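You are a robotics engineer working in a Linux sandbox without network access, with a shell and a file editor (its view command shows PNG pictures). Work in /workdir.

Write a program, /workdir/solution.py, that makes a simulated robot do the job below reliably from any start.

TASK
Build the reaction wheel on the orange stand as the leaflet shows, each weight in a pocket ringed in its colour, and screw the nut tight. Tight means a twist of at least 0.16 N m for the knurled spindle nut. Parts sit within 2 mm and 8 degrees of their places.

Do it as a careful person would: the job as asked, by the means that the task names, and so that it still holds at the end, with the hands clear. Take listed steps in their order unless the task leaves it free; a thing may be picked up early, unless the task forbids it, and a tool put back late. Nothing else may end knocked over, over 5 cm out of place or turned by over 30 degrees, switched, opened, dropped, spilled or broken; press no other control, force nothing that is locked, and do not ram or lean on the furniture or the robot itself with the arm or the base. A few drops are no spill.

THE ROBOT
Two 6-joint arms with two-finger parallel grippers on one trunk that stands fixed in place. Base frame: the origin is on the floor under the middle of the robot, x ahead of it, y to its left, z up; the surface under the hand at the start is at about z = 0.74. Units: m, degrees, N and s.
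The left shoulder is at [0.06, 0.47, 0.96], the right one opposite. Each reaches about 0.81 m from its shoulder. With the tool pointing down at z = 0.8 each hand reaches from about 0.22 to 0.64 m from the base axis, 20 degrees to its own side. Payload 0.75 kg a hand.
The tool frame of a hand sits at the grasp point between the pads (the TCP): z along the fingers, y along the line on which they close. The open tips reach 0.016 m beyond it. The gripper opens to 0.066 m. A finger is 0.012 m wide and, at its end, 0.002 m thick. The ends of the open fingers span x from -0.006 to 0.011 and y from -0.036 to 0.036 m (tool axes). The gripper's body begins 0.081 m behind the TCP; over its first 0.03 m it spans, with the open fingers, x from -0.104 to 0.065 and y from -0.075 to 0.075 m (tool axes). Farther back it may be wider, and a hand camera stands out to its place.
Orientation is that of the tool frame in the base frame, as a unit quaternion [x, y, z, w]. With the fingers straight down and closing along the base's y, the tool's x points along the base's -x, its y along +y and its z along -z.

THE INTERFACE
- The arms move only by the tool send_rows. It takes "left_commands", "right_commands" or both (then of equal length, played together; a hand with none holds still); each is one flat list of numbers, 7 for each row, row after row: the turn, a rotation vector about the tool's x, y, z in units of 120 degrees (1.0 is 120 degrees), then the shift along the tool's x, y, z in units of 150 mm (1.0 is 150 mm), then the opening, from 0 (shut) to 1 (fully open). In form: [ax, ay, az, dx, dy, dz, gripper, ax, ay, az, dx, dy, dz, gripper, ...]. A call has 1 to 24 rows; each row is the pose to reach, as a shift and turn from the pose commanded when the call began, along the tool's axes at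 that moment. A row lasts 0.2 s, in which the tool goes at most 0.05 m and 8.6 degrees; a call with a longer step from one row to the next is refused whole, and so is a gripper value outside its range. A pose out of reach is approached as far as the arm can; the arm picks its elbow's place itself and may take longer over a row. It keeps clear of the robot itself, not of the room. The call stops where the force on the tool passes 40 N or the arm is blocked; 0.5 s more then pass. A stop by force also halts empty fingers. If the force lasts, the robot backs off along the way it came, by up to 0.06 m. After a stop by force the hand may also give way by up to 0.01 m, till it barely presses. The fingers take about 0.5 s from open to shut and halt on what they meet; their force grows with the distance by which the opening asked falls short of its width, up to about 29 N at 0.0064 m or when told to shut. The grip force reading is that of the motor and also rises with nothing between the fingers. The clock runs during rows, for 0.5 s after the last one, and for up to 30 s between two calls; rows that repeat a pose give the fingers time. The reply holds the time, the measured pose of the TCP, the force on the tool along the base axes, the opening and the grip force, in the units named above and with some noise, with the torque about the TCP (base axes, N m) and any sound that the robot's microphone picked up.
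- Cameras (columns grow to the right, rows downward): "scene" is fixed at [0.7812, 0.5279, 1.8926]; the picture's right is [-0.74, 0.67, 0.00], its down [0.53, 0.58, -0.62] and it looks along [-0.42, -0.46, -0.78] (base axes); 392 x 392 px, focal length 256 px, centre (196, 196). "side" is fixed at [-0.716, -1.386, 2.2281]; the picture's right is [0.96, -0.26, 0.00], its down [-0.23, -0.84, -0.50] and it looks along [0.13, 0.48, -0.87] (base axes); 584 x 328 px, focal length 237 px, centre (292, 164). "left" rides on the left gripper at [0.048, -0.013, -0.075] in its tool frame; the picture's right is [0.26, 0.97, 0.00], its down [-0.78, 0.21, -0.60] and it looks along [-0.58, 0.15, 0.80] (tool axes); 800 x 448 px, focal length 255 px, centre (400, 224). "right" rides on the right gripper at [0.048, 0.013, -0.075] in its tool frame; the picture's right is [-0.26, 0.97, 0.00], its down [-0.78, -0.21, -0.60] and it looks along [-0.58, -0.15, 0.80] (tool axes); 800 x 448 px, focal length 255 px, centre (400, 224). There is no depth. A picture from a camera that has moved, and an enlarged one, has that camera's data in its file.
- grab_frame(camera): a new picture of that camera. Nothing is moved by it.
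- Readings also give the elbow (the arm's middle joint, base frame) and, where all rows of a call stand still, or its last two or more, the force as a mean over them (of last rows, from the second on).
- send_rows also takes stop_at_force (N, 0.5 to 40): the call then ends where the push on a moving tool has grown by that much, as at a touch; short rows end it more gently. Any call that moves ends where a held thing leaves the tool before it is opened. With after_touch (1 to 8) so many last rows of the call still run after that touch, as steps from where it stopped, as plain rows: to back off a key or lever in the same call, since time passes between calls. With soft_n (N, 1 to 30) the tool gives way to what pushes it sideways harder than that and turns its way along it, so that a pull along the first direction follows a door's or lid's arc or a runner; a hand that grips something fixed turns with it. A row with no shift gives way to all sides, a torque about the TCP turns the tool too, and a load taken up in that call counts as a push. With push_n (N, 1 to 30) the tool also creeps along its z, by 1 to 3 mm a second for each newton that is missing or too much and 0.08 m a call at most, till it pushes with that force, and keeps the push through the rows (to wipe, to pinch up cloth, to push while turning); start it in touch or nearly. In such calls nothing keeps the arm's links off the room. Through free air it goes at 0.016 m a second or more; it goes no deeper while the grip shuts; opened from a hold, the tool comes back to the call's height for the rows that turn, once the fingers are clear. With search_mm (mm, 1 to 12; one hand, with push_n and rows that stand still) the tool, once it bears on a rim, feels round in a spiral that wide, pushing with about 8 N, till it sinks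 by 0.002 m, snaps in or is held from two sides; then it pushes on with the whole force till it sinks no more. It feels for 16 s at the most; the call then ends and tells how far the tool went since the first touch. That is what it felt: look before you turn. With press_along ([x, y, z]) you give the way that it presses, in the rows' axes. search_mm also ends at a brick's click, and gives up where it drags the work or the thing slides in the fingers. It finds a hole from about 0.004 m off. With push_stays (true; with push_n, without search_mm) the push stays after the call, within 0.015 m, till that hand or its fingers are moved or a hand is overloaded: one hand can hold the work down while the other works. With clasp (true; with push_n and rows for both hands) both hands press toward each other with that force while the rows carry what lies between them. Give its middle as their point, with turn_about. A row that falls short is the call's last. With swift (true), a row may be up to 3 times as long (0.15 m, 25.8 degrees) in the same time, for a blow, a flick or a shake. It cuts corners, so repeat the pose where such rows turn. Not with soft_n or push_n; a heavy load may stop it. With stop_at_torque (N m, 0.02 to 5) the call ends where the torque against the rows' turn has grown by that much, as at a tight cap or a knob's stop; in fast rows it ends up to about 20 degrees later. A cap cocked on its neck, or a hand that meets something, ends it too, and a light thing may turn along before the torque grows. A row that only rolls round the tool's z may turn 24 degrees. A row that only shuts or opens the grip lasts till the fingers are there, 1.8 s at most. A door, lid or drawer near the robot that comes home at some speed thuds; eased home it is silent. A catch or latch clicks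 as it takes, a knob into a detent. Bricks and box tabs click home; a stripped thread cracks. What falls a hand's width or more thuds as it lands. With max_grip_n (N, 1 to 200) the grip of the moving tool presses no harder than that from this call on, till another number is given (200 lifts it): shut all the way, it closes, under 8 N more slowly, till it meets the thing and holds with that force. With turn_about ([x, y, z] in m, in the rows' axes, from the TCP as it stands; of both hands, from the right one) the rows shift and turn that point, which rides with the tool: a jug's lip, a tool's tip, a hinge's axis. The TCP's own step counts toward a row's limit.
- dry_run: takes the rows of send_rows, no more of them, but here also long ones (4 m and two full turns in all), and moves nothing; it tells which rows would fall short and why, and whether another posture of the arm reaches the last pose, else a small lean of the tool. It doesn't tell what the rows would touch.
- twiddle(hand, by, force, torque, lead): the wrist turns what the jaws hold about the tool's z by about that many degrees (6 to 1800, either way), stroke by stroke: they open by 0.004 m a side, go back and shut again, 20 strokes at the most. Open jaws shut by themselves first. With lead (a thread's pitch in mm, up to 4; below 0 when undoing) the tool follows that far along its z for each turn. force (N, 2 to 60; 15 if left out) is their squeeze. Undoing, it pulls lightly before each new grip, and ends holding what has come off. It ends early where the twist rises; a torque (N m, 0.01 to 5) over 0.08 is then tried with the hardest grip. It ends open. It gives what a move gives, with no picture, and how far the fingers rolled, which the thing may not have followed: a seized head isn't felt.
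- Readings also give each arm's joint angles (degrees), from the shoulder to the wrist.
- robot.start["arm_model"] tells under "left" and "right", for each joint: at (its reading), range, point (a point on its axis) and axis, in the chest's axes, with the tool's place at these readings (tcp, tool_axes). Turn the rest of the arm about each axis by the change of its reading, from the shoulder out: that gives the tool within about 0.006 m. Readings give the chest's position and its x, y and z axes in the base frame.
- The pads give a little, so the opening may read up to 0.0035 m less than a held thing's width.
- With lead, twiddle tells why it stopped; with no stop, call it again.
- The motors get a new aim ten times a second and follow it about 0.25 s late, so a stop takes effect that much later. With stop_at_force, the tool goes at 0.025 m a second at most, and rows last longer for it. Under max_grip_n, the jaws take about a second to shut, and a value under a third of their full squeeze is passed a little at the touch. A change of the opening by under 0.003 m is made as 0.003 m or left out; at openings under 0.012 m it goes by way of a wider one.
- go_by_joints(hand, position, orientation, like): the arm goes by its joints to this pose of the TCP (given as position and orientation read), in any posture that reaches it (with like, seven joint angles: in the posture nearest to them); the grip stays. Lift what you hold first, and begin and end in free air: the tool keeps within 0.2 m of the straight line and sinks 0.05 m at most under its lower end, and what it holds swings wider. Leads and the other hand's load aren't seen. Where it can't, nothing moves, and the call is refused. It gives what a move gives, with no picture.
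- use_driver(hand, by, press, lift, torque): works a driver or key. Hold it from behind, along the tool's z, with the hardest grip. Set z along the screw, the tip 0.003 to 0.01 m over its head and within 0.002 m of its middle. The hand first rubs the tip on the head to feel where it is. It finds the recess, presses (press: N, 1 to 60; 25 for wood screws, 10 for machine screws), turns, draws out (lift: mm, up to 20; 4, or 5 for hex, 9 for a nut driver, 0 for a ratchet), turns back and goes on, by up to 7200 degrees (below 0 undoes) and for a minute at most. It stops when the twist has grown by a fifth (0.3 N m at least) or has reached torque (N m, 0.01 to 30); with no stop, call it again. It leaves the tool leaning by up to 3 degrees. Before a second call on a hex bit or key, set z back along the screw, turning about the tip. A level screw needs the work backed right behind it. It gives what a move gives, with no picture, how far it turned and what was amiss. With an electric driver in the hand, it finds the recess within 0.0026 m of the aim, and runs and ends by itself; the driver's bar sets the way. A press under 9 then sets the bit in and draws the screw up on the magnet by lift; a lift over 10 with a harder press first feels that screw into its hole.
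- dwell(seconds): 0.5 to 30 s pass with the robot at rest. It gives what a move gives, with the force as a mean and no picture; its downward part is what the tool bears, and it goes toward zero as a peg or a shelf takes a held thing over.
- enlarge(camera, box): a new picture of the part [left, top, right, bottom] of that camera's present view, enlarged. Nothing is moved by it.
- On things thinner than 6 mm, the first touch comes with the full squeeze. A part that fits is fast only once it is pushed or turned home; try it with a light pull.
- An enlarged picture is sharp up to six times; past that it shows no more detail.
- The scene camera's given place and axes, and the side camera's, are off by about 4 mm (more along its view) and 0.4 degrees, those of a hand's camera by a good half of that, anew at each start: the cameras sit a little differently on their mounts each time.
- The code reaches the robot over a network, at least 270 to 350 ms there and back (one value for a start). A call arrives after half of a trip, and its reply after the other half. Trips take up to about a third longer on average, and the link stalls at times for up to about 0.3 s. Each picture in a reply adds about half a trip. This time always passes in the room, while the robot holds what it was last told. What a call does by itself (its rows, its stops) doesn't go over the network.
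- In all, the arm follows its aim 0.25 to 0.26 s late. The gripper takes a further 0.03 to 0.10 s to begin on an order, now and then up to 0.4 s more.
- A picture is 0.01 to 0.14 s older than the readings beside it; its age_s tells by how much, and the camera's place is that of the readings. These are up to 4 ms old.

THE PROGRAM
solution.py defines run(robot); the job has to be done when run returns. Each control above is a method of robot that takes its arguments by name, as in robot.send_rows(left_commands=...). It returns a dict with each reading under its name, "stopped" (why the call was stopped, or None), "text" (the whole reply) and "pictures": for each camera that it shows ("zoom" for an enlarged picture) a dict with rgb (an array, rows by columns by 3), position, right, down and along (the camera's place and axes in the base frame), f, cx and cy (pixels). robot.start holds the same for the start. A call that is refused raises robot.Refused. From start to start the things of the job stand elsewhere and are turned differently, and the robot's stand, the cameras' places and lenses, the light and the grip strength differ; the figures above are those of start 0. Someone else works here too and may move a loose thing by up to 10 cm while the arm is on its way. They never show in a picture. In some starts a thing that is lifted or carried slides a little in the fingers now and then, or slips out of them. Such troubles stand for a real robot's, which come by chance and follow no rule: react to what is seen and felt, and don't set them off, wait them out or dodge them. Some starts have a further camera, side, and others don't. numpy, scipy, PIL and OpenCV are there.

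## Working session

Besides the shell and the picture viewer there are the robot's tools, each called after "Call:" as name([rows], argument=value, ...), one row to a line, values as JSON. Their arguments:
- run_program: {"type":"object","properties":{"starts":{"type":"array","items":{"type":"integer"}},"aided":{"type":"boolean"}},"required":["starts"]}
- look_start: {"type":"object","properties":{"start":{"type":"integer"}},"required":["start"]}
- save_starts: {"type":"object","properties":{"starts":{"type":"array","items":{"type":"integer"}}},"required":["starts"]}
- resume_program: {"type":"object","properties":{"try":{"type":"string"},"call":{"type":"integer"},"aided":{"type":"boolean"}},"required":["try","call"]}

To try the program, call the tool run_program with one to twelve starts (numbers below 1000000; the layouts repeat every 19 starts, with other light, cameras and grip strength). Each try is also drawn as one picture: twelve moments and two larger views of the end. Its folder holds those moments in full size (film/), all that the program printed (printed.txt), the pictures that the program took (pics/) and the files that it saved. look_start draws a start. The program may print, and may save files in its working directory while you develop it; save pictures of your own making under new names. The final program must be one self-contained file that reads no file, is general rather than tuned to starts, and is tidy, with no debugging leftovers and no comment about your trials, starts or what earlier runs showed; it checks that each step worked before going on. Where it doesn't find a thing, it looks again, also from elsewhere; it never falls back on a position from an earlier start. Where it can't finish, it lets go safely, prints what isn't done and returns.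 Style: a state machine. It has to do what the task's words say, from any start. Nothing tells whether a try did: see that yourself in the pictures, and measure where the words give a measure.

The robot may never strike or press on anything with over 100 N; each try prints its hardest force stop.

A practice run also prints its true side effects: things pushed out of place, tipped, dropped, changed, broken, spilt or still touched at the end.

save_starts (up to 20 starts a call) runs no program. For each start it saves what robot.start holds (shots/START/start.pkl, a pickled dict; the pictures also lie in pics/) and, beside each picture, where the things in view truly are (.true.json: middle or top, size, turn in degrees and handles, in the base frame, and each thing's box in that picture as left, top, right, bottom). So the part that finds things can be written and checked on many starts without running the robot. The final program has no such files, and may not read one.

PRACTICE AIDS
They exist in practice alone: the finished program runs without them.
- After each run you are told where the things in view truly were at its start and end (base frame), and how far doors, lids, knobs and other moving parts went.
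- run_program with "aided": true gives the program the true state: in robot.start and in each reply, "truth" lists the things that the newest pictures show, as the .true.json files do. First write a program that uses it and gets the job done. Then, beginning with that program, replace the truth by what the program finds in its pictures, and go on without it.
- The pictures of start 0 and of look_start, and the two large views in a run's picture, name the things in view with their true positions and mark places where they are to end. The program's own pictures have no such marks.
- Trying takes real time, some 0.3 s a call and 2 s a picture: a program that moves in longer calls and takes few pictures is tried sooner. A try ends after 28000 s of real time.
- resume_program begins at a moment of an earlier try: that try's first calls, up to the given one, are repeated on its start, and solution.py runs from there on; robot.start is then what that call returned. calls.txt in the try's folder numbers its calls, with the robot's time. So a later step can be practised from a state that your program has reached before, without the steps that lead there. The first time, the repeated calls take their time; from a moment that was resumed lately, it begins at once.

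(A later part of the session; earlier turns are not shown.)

View /workdir/tmp/m_a.png

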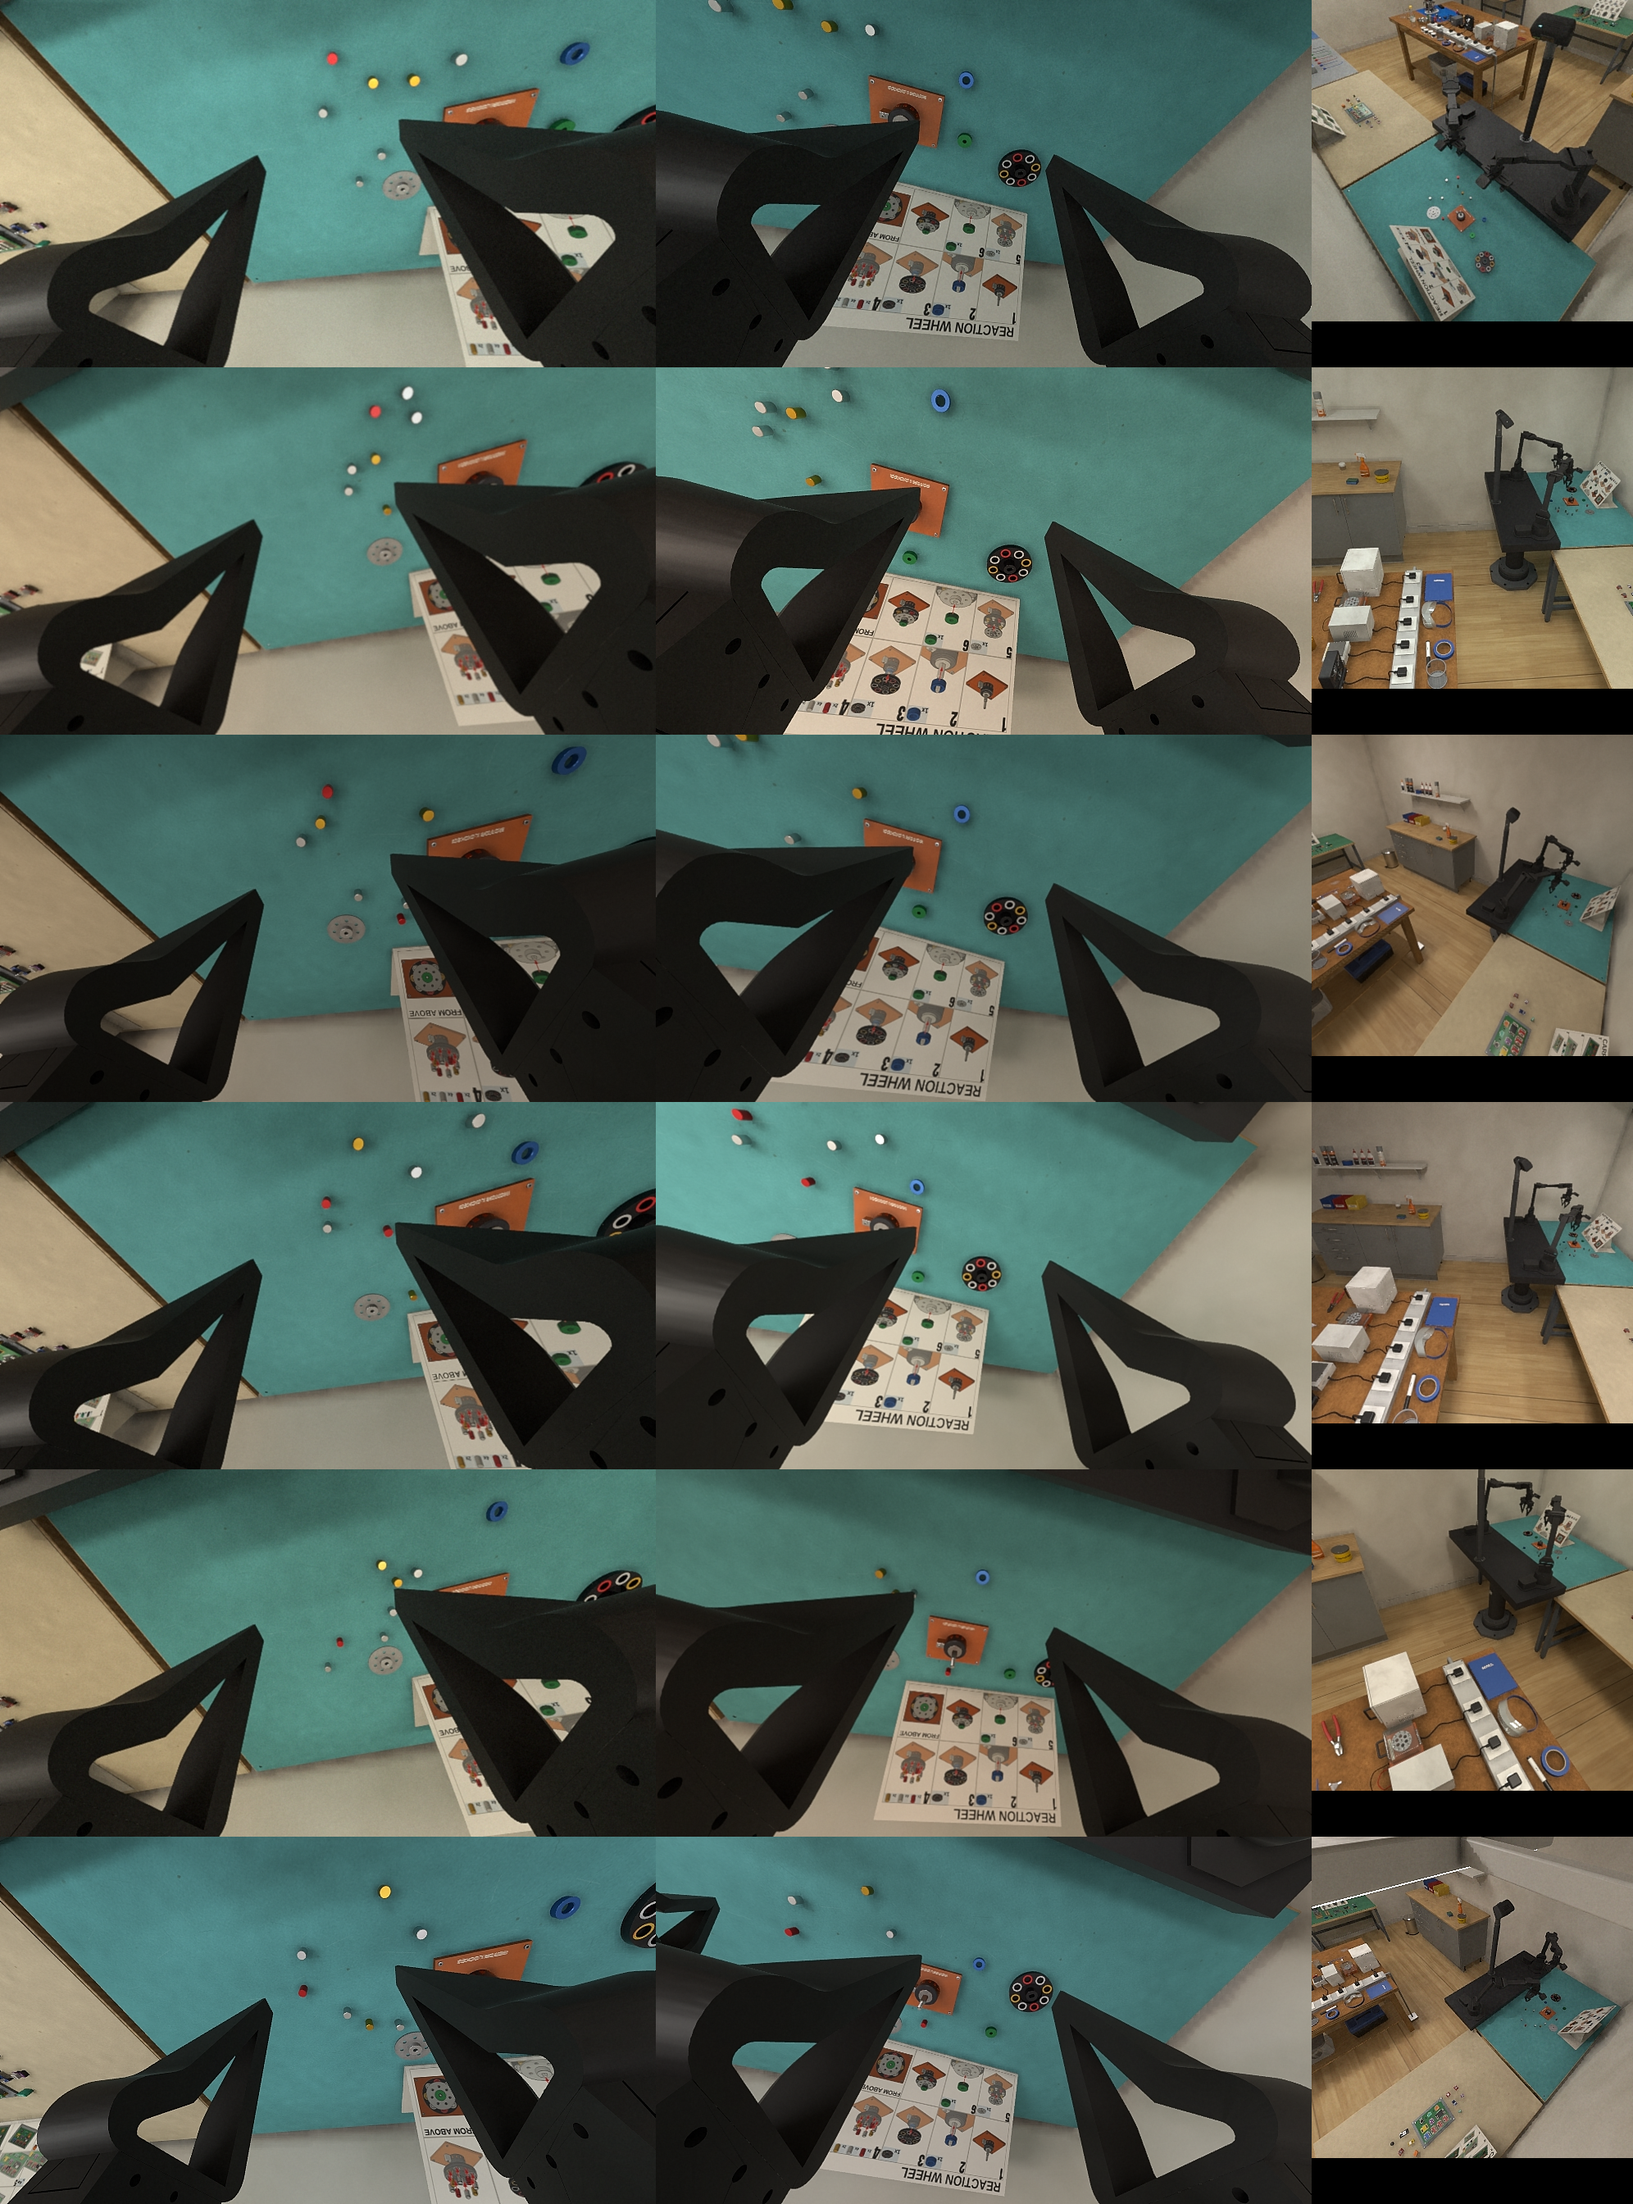

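```bash
cd /workdir; cat > lib0.py <<'EOF'
import numpy as np, math, pickle
from scipy.spatial.transform import Rotation as Rot
from PIL import Image
DOWN = np.array([[-1.,0,0],[0,1,0],[0,0,-1]])
def Rz(d): return Rot.from_euler('z',d,degrees=True).as_matrix()
def Ry(d): return Rot.from_euler('y',d,degrees=True).as_matrix()
def Rx(d): return Rot.from_euler('x',d,degrees=True).as_matrix()
class Arm:
    def __init__(s, robot, side):
        s.r=robot; s.side=side; s.last=robot.start
        s.p=np.array(robot.start[side+'_position']); s.R=Rot.from_quat(robot.start[side+'_orientation']).as_matrix(); s.g=1.0
    def pose(s):
        return np.array(s.last[s.side+'_position']), Rot.from_quat(s.last[s.side+'_orientation']).as_matrix()
    def go(s,p=None,R=None,g=None,step=0.04,hold=0,**kw):
        p=s.p if p is None else np.array(p,float); R=s.R if R is None else R; g=s.g if g is None else g
        while True:
            d=s.R.T@(p-s.p); rv=Rot.from_matrix(s.R.T@R).as_rotvec(degrees=True)
            n=max(1,math.ceil(np.linalg.norm(d)/step),math.ceil(np.linalg.norm(rv)/8))
            m=min(n,24-hold)
            rows=[]
            for i in list(range(1,m+1))+[m]*hold:
                rows+=list(rv*i/n/120)+list(d*i/n/0.15)+[g]
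            s.last=s.r.send_rows(**{s.side+'_commands':[float(x) for x in rows]},**kw)
            s.p=s.p+s.R@d*m/n; s.R=s.R@Rot.from_rotvec(rv*m/n,degrees=True).as_matrix(); s.g=g
            if m==n or s.last['stopped']: return s.last
EOF
cat lib0.py > solution.py; cat >> solution.py <<'EOF'
def run(robot):
    L=Arm(robot,'left'); Rr=Arm(robot,'right')
    print([a for a in dir(robot) if not a.startswith('_')])
    r=L.go([0.42,0.2,0.98],Ry(-35)@DOWN,hold=2)
    print(r['text']); print(r.keys(), r['pictures'].keys())
    r=robot.grab_frame(camera='left'); print(r['text']); print(r.keys())
    r=robot.enlarge(camera='left',box=[250,50,550,350]); print(r['text']); print({k:(v if k!='rgb' else v.shape) for k,v in r['pictures']['zoom'].items()})
    r=L.go([0.48,0.2,1.0],Ry(-10)@DOWN,hold=2)
    print(r['text'])
    r=robot.grab_frame(camera='left')
    r=L.go([0.44,0.1,0.88],DOWN,hold=2)
    print(r['text'])
    r=robot.grab_frame(camera='left')
EOF
```

```text
(no output)
```

Call:
run_program(starts=[0], aided=true)

```text
start 0: the program ran to its end; ended at 8 s after 7 calls; force stops 0; side effects: none; picture: runs/003_start0/film.png
truly, at the start (base frame, m): spacer ring middle [0.4, 0.207, 0.745], turned -93.0 degrees; pocketed reaction wheel middle [0.555, 0.369, 0.751], turned -61.0 degrees; brass rim weight middle [0.371, -0.063, 0.75], turned -86.0 degrees; steel rim weight middle [0.369, 0.055, 0.75], turned -113.0 degrees; aluminium rim weight middle [0.327, -0.113, 0.75], turned -63.0 degrees; steel rim weight middle [0.552, -0.109, 0.75], turned -74.0 degrees; brass rim weight middle [0.382, -0.005, 0.75], turned -55.0 degrees; steel rim weight middle [0.397, -0.145, 0.75], turned -106.0 degrees; steel rim weight middle [0.497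, -0.061, 0.75], turned -85.0 degrees; clamp disc middle [0.589, -0.025, 0.746], turned -84.0 degrees; knurled spindle nut middle [0.513, 0.229, 0.747], turned -57.0 degrees
truly, at the end (base frame, m): spacer ring middle [0.4, 0.207, 0.745], turned -93.0 degrees; pocketed reaction wheel middle [0.555, 0.369, 0.751], turned -61.0 degrees; brass rim weight middle [0.371, -0.063, 0.75], turned -86.0 degrees; steel rim weight middle [0.369, 0.055, 0.75], turned -113.0 degrees; aluminium rim weight middle [0.327, -0.113, 0.75], turned -63.0 degrees; steel rim weight middle [0.552, -0.109, 0.75], turned -74.0 degrees; brass rim weight middle [0.382, -0.005, 0.75], turned -55.0 degrees; steel rim weight middle [0.397, -0.145, 0.75], turned -106.0 degrees; aluminium rim weight middle [0.573, 0.045, 0.75], turned -112.0 degrees; steel rim weight middle [0.497, -0.061, 0.75], turned -85.0 degrees; clamp disc middle [0.589, -0.025, 0.746], turned -84.0 degrees; knurled spindle nut middle [0.513, 0.229, 0.747], turned -57.0 degrees; leaflet middle [0.773, 0.233, 0.873], turned -95.0 degrees
ce', 'left_mean force', 'left_wrist_torque', 'left_finger_gap', 'left_grip_force', 'left_joint angles', 'left_elbow', 'right_position', 'right_orientation', 'right_ft_force', 'right_mean force', 'right_wrist_torque', 'right_finger_gap', 'right_grip_force', 'right_joint angles', 'right_elbow', "left joints allow a turn about the tool's z of", 'chest position', 'chest axes', 'truth', 'pictures']) dict_keys([])
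taken
dict_keys(['stopped', 'text', 'taken', 'truth', 'pictures'])
1.49 times; it has an f, cx and cy of its own
{'position': array([0.3389, 0.1878, 1.0198]), 'right': array([-0.2175,  0.9641, -0.1526]), 'down': array([0.2862, 0.2124, 0.9343]), 'along': array([ 0.9332,  0.1595, -0.3221]), 'f': 380.3, 'cx': 400.0, 'cy': 259.8, 'age_s': 0.045, 'rgb': (448, 800, 3)}
time: 5.0
left_position: [0.4793, 0.2001, 1.0015]
left_orientation: [-0.002, 0.996, 0.001, 0.087]
left_ft_force: [-2.8, 3.2, -1.8]
left_mean force: [-2.06, 1.81, -0.61]
left_wrist_torque: [0.0, -0.1, 0.0]
left_finger_gap: 0.066
left_grip_force: 0.1
left_joint angles: [35.1, 22.6, 0.0, 70.3, -5.9, 79.0, 36.0]
left_elbow: [0.2, 0.372, 1.214]
right_position: [0.3338, -0.1121, 1.0182]
right_orientation: [-0.002, 1.0, -0.007, -0.005]
right_ft_force: [0.0, -1.6, -0.3]
right_mean force: [-1.08, -1.01, -0.57]
right_wrist_torque: [0.08, -0.02, 0.01]
right_finger_gap: 0.066
right_grip_force: 0.0
right_joint angles: [52.6, 19.1, 0.0, 72.1, 0.0, 89.8, 52.3]
right_elbow: [0.154, -0.3479, 1.2239]
left joints allow a turn about the tool's z of: [210.0, -140.0]
chest position: [-0.0001, 0.0002, 0.96]
chest axes: [[1.0, 0.0, 0.0], [0.0, 1.0, 0.0], [0.0, 0.0, 1.0]]
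time: 7.7
left_position: [0.4396, 0.1012, 0.8821]
left_orientation: [0.004, 1.0, 0.003, -0.001]
left_ft_force: [-3.2, 2.8, 0.5]
left_mean force: [-3.08, 2.27, -0.02]
left_wrist_torque: [0.07, -0.04, 0.01]
left_finger_gap: 0.066
left_grip_force: 0.1
left_joint angles: [44.3, 40.0, 0.0, 63.4, -0.3, 77.0, 43.8]
left_elbow: [0.231, 0.304, 1.1509]
right_position: [0.3338, -0.1121, 1.0182]
right_orientation: [-0.002, 1.0, -0.007, -0.005]
right_ft_force: [-0.5, -0.8, -0.3]
right_mean force: [-0.41, -0.77, -0.49]
right_wrist_torque: [0.05, 0.01, 0.0]
right_finger_gap: 0.066
right_grip_force: 0.0
right_joint angles: [52.6, 19.1, 0.0, 72.1, 0.0, 89.9, 52.3]
right_elbow: [0.154, -0.3479, 1.2239]
left joints allow a turn about the tool's z of: [220.0, -130.0]
chest position: [-0.0001, 0.0002, 0.96]
chest axes: [[1.0, 0.0, 0.0], [0.0, 1.0, 0.0], [0.0, 0.0, 1.0]]
```

```bash
cd /workdir; ls -R runs/003_start0; head -c 2500 runs/003_start0/printed.txt; cat runs/003_start0/calls.txt
```

```text
runs/003_start0:
calls.txt
film
film.png
pics
printed.txt
solution.py

runs/003_start0/film:
00_0s.png
01_0s.png
02_0s.png
03_5s.png
04_5s.png
05_5s.png
06_5s.png
07_5s.png
08_5s.png
09_8s.png
10_8s.png
11_8s.png

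runs/003_start0/pics:
000_left.json
000_left.png
000_right.json
000_right.png
000_scene.json
000_scene.png
000_side.json
000_side.png
002_left.json
002_left.png
003_zoom.json
003_zoom.png
006_left.json
006_left.png
008_left.json
008_left.png
['Refused', 'start']
time: 2.1
left_position: [0.421, 0.201, 0.9863]
left_orientation: [-0.005, 0.953, -0.001, 0.303]
left_ft_force: [0.0, 0.4, 2.1]
left_mean force: [0.49, -0.34, 0.89]
left_wrist_torque: [0.08, 0.09, 0.07]
left_finger_gap: 0.066
left_grip_force: 0.1
left_joint angles: [47.6, 4.6, 0.0, 105.9, -34.2, 49.5, 66.1]
left_elbow: [0.1161, 0.408, 1.2541]
right_position: [0.3337, -0.1121, 1.0181]
right_orientation: [-0.002, 1.0, -0.007, -0.005]
right_ft_force: [-0.5, -1.2, -0.2]
right_mean force: [-0.64, -1.15, -0.6]
right_wrist_torque: [0.08, -0.02, -0.04]
right_finger_gap: 0.066
right_grip_force: 0.0
right_joint angles: [52.6, 19.0, 0.0, 72.2, 0.0, 89.8, 52.3]
right_elbow: [0.154, -0.3479, 1.2239]
left joints allow a turn about the tool's z of: [240.0, -110.0]
chest position: [-0.0001, 0.0002, 0.96]
chest axes: [[1.0, 0.0, 0.0], [0.0, 1.0, 0.0], [0.0, 0.0, 1.0]]
dict_keys(['stopped', 'text', 'time', 'left_position', 'left_orientation', 'left_ft_force', 'left_mean force', 'left_wrist_torque', 'left_finger_gap', 'left_grip_force', 'left_joint angles', 'left_elbow', 'right_position', 'right_orientation', 'right_ft_force', 'right_mean force', 'right_wrist_torque', 'right_finger_gap', 'right_grip_force', 'right_joint angles', 'right_elbow', "left joints allow a turn about the tool's z of", 'chest position', 'chest axes', 'truth', 'pictures']) dict_keys([])
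taken
dict_keys(['stopped', 'text', 'taken', 'truth', 'pictures'])
1.49 times; it has an f, cx and cy of its own
{'position': array([0.3389, 0.1878, 1.0198]), 'right': array([-0.2175,  0.9641, -0.1526]), 'down': array([0.2862, 0.2124, 0.9343]), 'along': array([ 0.9332,  0.1595, -0.3221]), 'f': 380.3, 'cx': 400.0, 'cy': 259.8, 'age_s': 0.045, 'rgb': (448, 800, 3)}
time: 5.0
left_position: [0.4793, 0.2001, 1.0015]
left_orientation: [-0.002, 0.996, 0.001, 0.087]
left_ft_force: [-2.8, 3.2, -1.8]
left_mean force: [-2.06, 1.81, -0.61]
left_wrist_torque: [0.0, -0.1, 0.0]
left_finger_gap: 0.066
left_grip_force: 0.1
left_joint angles: [35.1, 22.6, 0.0, 70.3, -5.9, 79.0, 36.0]
left_elbow: [0.2, 0.372, 1.214]
right_position: [0.3338, -0.1121, 1.0182]
right_orientation: [-0.002, 1.0, -0.007, -0.005]
right_ft_force: [0.0, -1.6, -0.3]
right_mean force: [-1.08, -1.01, -0.57]
right_wrist_torque: [0.08, -0.02, 0.01]
right_finger_gap: 0.066
right_grip_force: 0.0
right_joint angles: [52.6, 19.1, 0.0, 72.1, 0.0, 89.8, 52.3]
right_elbow: [0.154, -0.3479, 1.2239]
left joints allow a turn about the tool's z of: [210.0, -11 2.1 s send_rows
2 2.4 s grab_frame
3 2.9 s enlarge
4 5.0 s send_rows
5 5.3 s grab_frame
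6 7.7 s send_rows
7 8.0 s grab_frame
```

View /workdir/runs/003_start0/film.png

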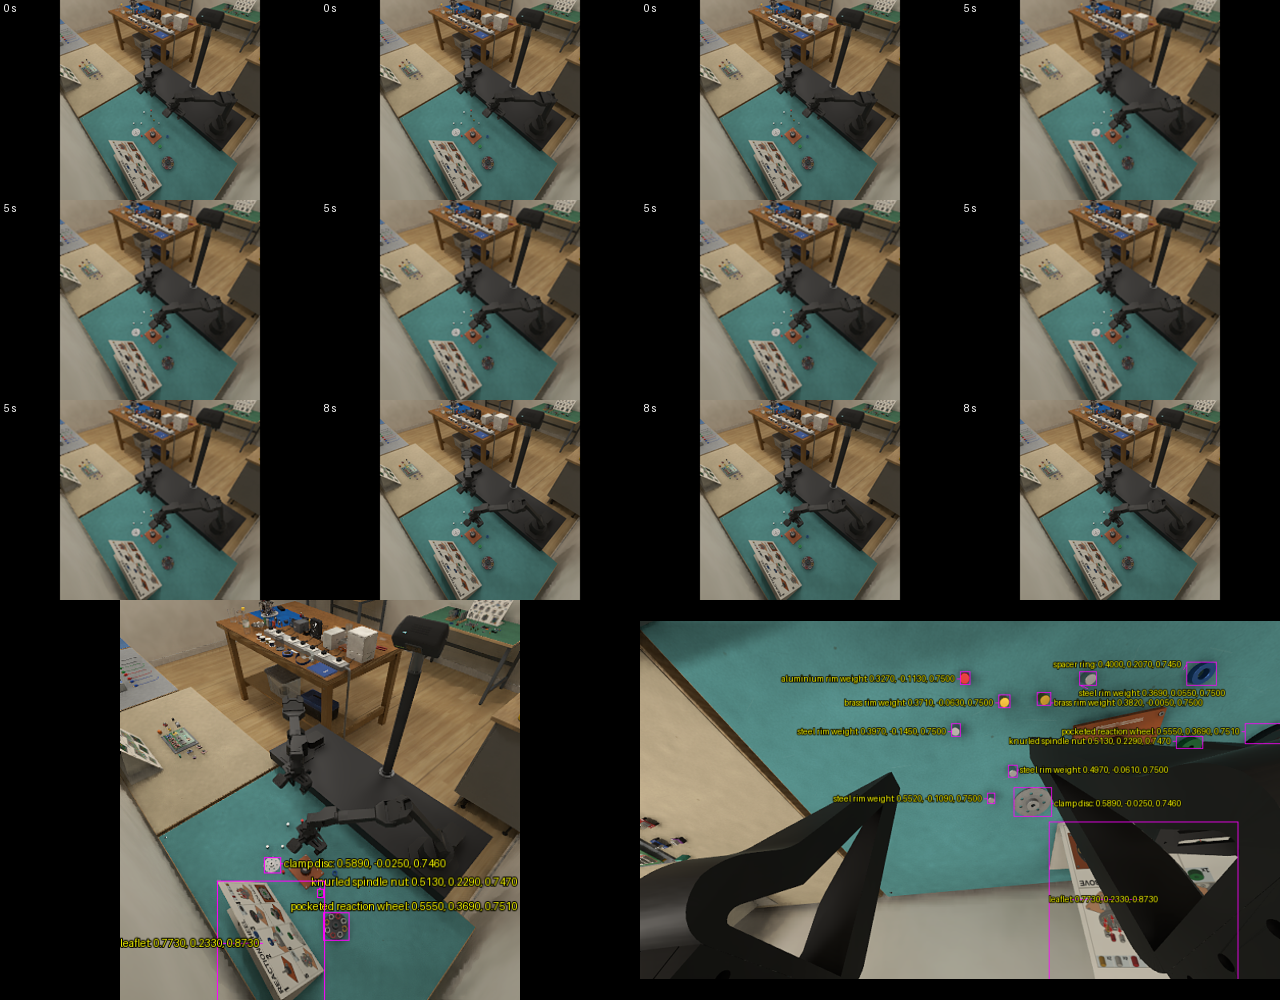

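```bash
cd /workdir; python3 -c "
from PIL import Image
d='runs/003_start0/pics/'
im=Image.new('RGB',(1600,896))
for i,n in enumerate(['002_left','003_zoom','006_left','008_left']):
    im.paste(Image.open(d+n+'.png').rotate(180),(800*(i%2),448*(i//2)))
im.save('tmp/v.png')
"
```

```text
(no output)
```

View /workdir/tmp/v.png

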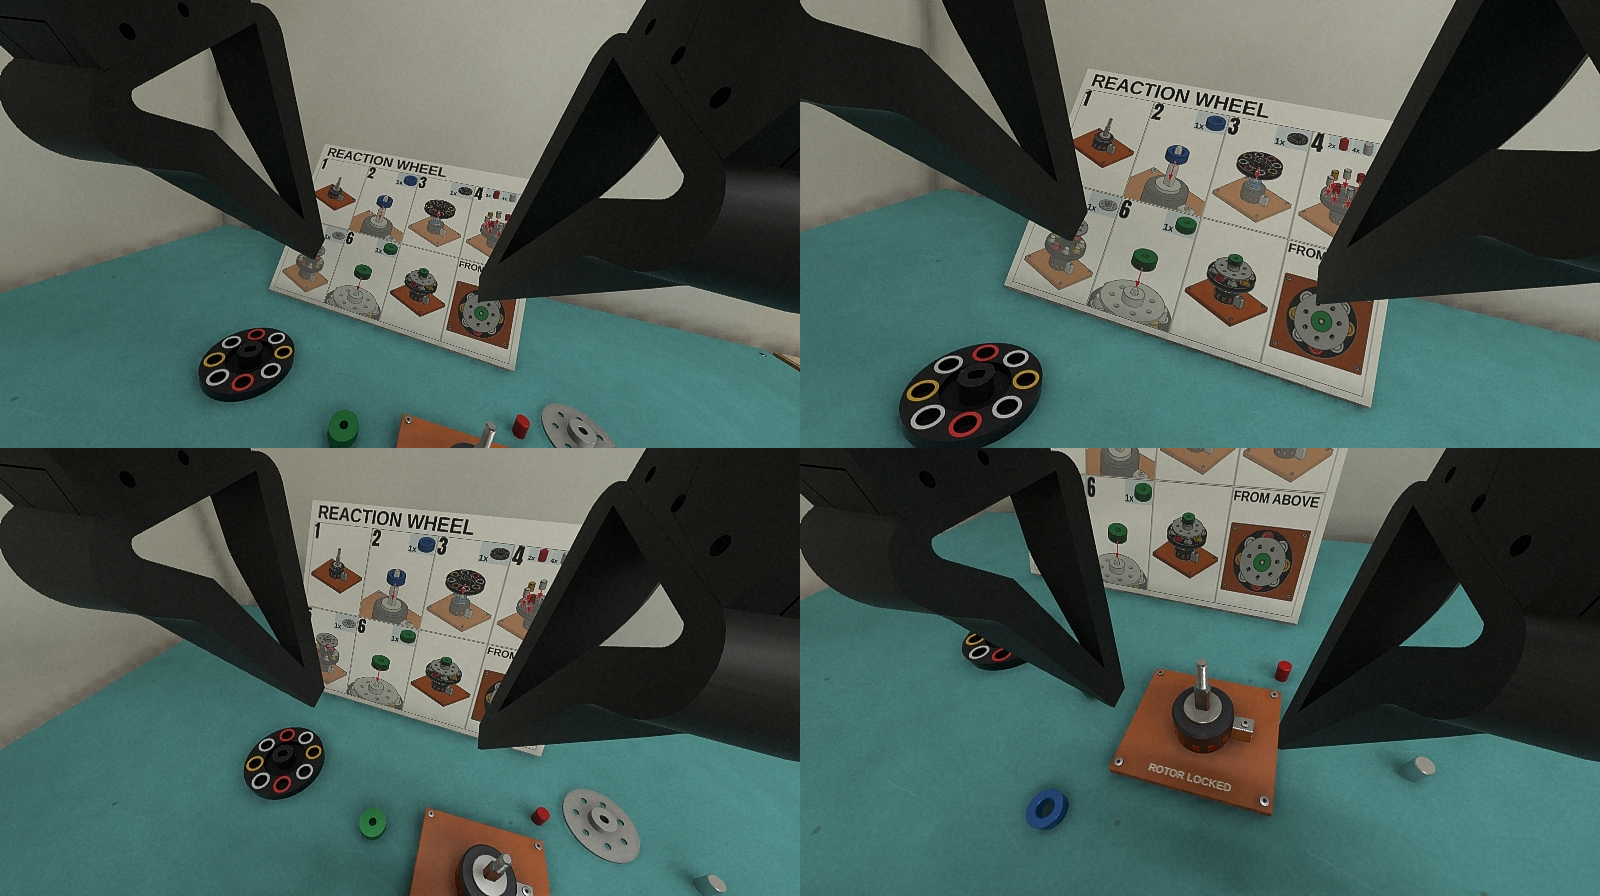

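```bash
cd /workdir; cat lib0.py > solution.py; cat >> solution.py <<'EOF'
def proj(pic,P):
    d=np.array(P)-pic['position']; z=d@pic['along']
    return pic['cx']+pic['f']*(d@pic['right'])/z, pic['cy']+pic['f']*(d@pic['down'])/z
def zoom(robot,cam,P,w,name):
    pic=robot.grab_frame(camera=cam)['pictures'][cam]
    u,v=proj(pic,P)
    h=w*0.56
    r=robot.enlarge(camera=cam,box=[int(u-w/2),int(v-h/2),int(u+w/2),int(v+h/2)])
    Image.fromarray(r['pictures']['zoom']['rgb']).rotate(180).save(name+'.png')
    print(name,r['text'])
def run(robot):
    L=Arm(robot,'left'); Rr=Arm(robot,'right')
    r=L.go([0.50,0.2,1.0],Ry(-10)@DOWN,hold=2)
    for i,b in enumerate([[370,300,520,400],[290,290,440,390],[370,210,520,310],[290,190,440,290]]):
        r=robot.enlarge(camera='left',box=b); Image.fromarray(r['pictures']['zoom']['rgb']).rotate(180).save(f'leaf{i}.png')
    r=L.go([0.50,0.12,1.0],Ry(-10)@DOWN,hold=2)
    r=robot.enlarge(camera='left',box=[300,280,480,400]); Image.fromarray(r['pictures']['zoom']['rgb']).rotate(180).save(f'leaf4.png')
    r=L.go([0.44,0.1,0.88],DOWN,hold=2)
    zoom(robot,'left',[0.50,0.115,0.79],200,'stand0')
    r=L.go([0.53,0.12,0.88],DOWN,hold=2)
    zoom(robot,'left',[0.50,0.115,0.80],200,'stand1')
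    r=L.go([0.43,0.12,0.80],Ry(-20)@DOWN,hold=2)
    zoom(robot,'left',[0.50,0.115,0.79],260,'stand2')
    r=L.go([0.43,0.12,0.90],DOWN,hold=2)
    r=L.go([0.56,0.36,0.84],DOWN,hold=2)
    zoom(robot,'left',[0.555,0.369,0.75],300,'wheel0')
    r=L.go([0.50,0.36,0.80],DOWN,hold=2)
    zoom(robot,'left',[0.555,0.369,0.75],300,'wheel1')
    r=L.go([0.50,0.23,0.80],DOWN,hold=2)
    zoom(robot,'left',[0.513,0.229,0.75],160,'nut0')
    r=L.go([0.39,0.207,0.80],DOWN,hold=2)
    zoom(robot,'left',[0.4,0.207,0.75],160,'spacer0')
    r=L.go([0.39,0.3,0.95],DOWN,hold=2)
    r=Rr.go([0.55,-0.03,0.82],DOWN,hold=2)
    zoom(robot,'right',[0.589,-0.025,0.746],260,'disc0')
    r=Rr.go([0.48,-0.061,0.80],DOWN,hold=2)
    zoom(robot,'right',[0.497,-0.061,0.75],160,'w0')
EOF
```

```text
(no output)
```

Call:
run_program(starts=[0], aided=true)

```text
start 0: the program ran to its end; ended at 39 s after 36 calls; force stops 0; side effects: none; picture: runs/004_start0/film.png
truly, at the start (base frame, m): spacer ring middle [0.4, 0.207, 0.745], turned -93.0 degrees; pocketed reaction wheel middle [0.555, 0.369, 0.751], turned -61.0 degrees; brass rim weight middle [0.371, -0.063, 0.75], turned -86.0 degrees; steel rim weight middle [0.369, 0.055, 0.75], turned -113.0 degrees; aluminium rim weight middle [0.327, -0.113, 0.75], turned -63.0 degrees; steel rim weight middle [0.552, -0.109, 0.75], turned -74.0 degrees; brass rim weight middle [0.382, -0.005, 0.75], turned -55.0 degrees; steel rim weight middle [0.397, -0.145, 0.75], turned -106.0 degrees; steel rim weight middle [0.497, -0.061, 0.75], turned -85.0 degrees; clamp disc middle [0.589, -0.025, 0.746], turned -84.0 degrees; knurled spindle nut middle [0.513, 0.229, 0.747], turned -57.0 degrees
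truly, at the end (base frame, m): spacer ring middle [0.4, 0.207, 0.745], turned -93.0 degrees; pocketed reaction wheel middle [0.555, 0.369, 0.751], turned -61.0 degrees; brass rim weight middle [0.371, -0.063, 0.75], turned -86.0 degrees; steel rim weight middle [0.369, 0.055, 0.75], turned -113.0 degrees; steel rim weight middle [0.552, -0.109, 0.75], turned -74.0 degrees; brass rim weight middle [0.382, -0.005, 0.75], turned -55.0 degrees; steel rim weight middle [0.397, -0.145, 0.75], turned -106.0 degrees; steel rim weight middle [0.497, -0.061, 0.75], turned -85.0 degrees; clamp disc middle [0.589, -0.025, 0.746], turned -84.0 degrees; knurled spindle nut middle [0.513, 0.229, 0.747], turned -57.0 degrees; leaflet middle [0.773, 0.233, 0.873], turned -95.0 degrees
stand0 4.00 times; it has an f, cx and cy of its own
stand1 4.00 times; it has an f, cx and cy of its own
stand2 3.07 times; it has an f, cx and cy of its own
wheel0 2.67 times; it has an f, cx and cy of its own
wheel1 2.67 times; it has an f, cx and cy of its own
nut0 4.98 times; it has an f, cx and cy of its own
spacer0 4.98 times; it has an f, cx and cy of its own
disc0 3.07 times; it has an f, cx and cy of its own
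w0 5.00 times; it has an f, cx and cy of its own
```

```bash
cd /workdir; ls runs/004_start0; cat > mont.py <<'EOF'
import sys
from PIL import Image
def mont(files,out,cols=2,scale=1.0,rot=False):
    ims=[Image.open(f).convert('RGB') for f in files]
    if rot: ims=[i.rotate(180) for i in ims]
    w=int(max(i.width for i in ims)*scale); h=int(max(i.height for i in ims)*scale)
    rows=(len(ims)+cols-1)//cols
    im=Image.new('RGB',(w*cols,h*rows))
    for k,i in enumerate(ims):
        im.paste(i.resize((int(i.width*scale),int(i.height*scale)),Image.LANCZOS),(w*(k%cols),h*(k//cols)))
    im.save(out)
if __name__=='__main__':
    mont(sys.argv[4:],sys.argv[1],int(sys.argv[2]),float(sys.argv[3]))
EOF
d=runs/004_start0; python3 mont.py tmp/v.png 2 1 $d/leaf{0,1,2,3,4}.png; python3 mont.py tmp/v2.png 2 1 $d/{stand0,stand1,stand2,wheel0,wheel1,nut0,spacer0,disc0}.png
```

```text
calls.txt
disc0.png
film
film.png
leaf0.png
leaf1.png
leaf2.png
leaf3.png
leaf4.png
nut0.png
pics
printed.txt
solution.py
spacer0.png
stand0.png
stand1.png
stand2.png
w0.png
wheel0.png
wheel1.png
```

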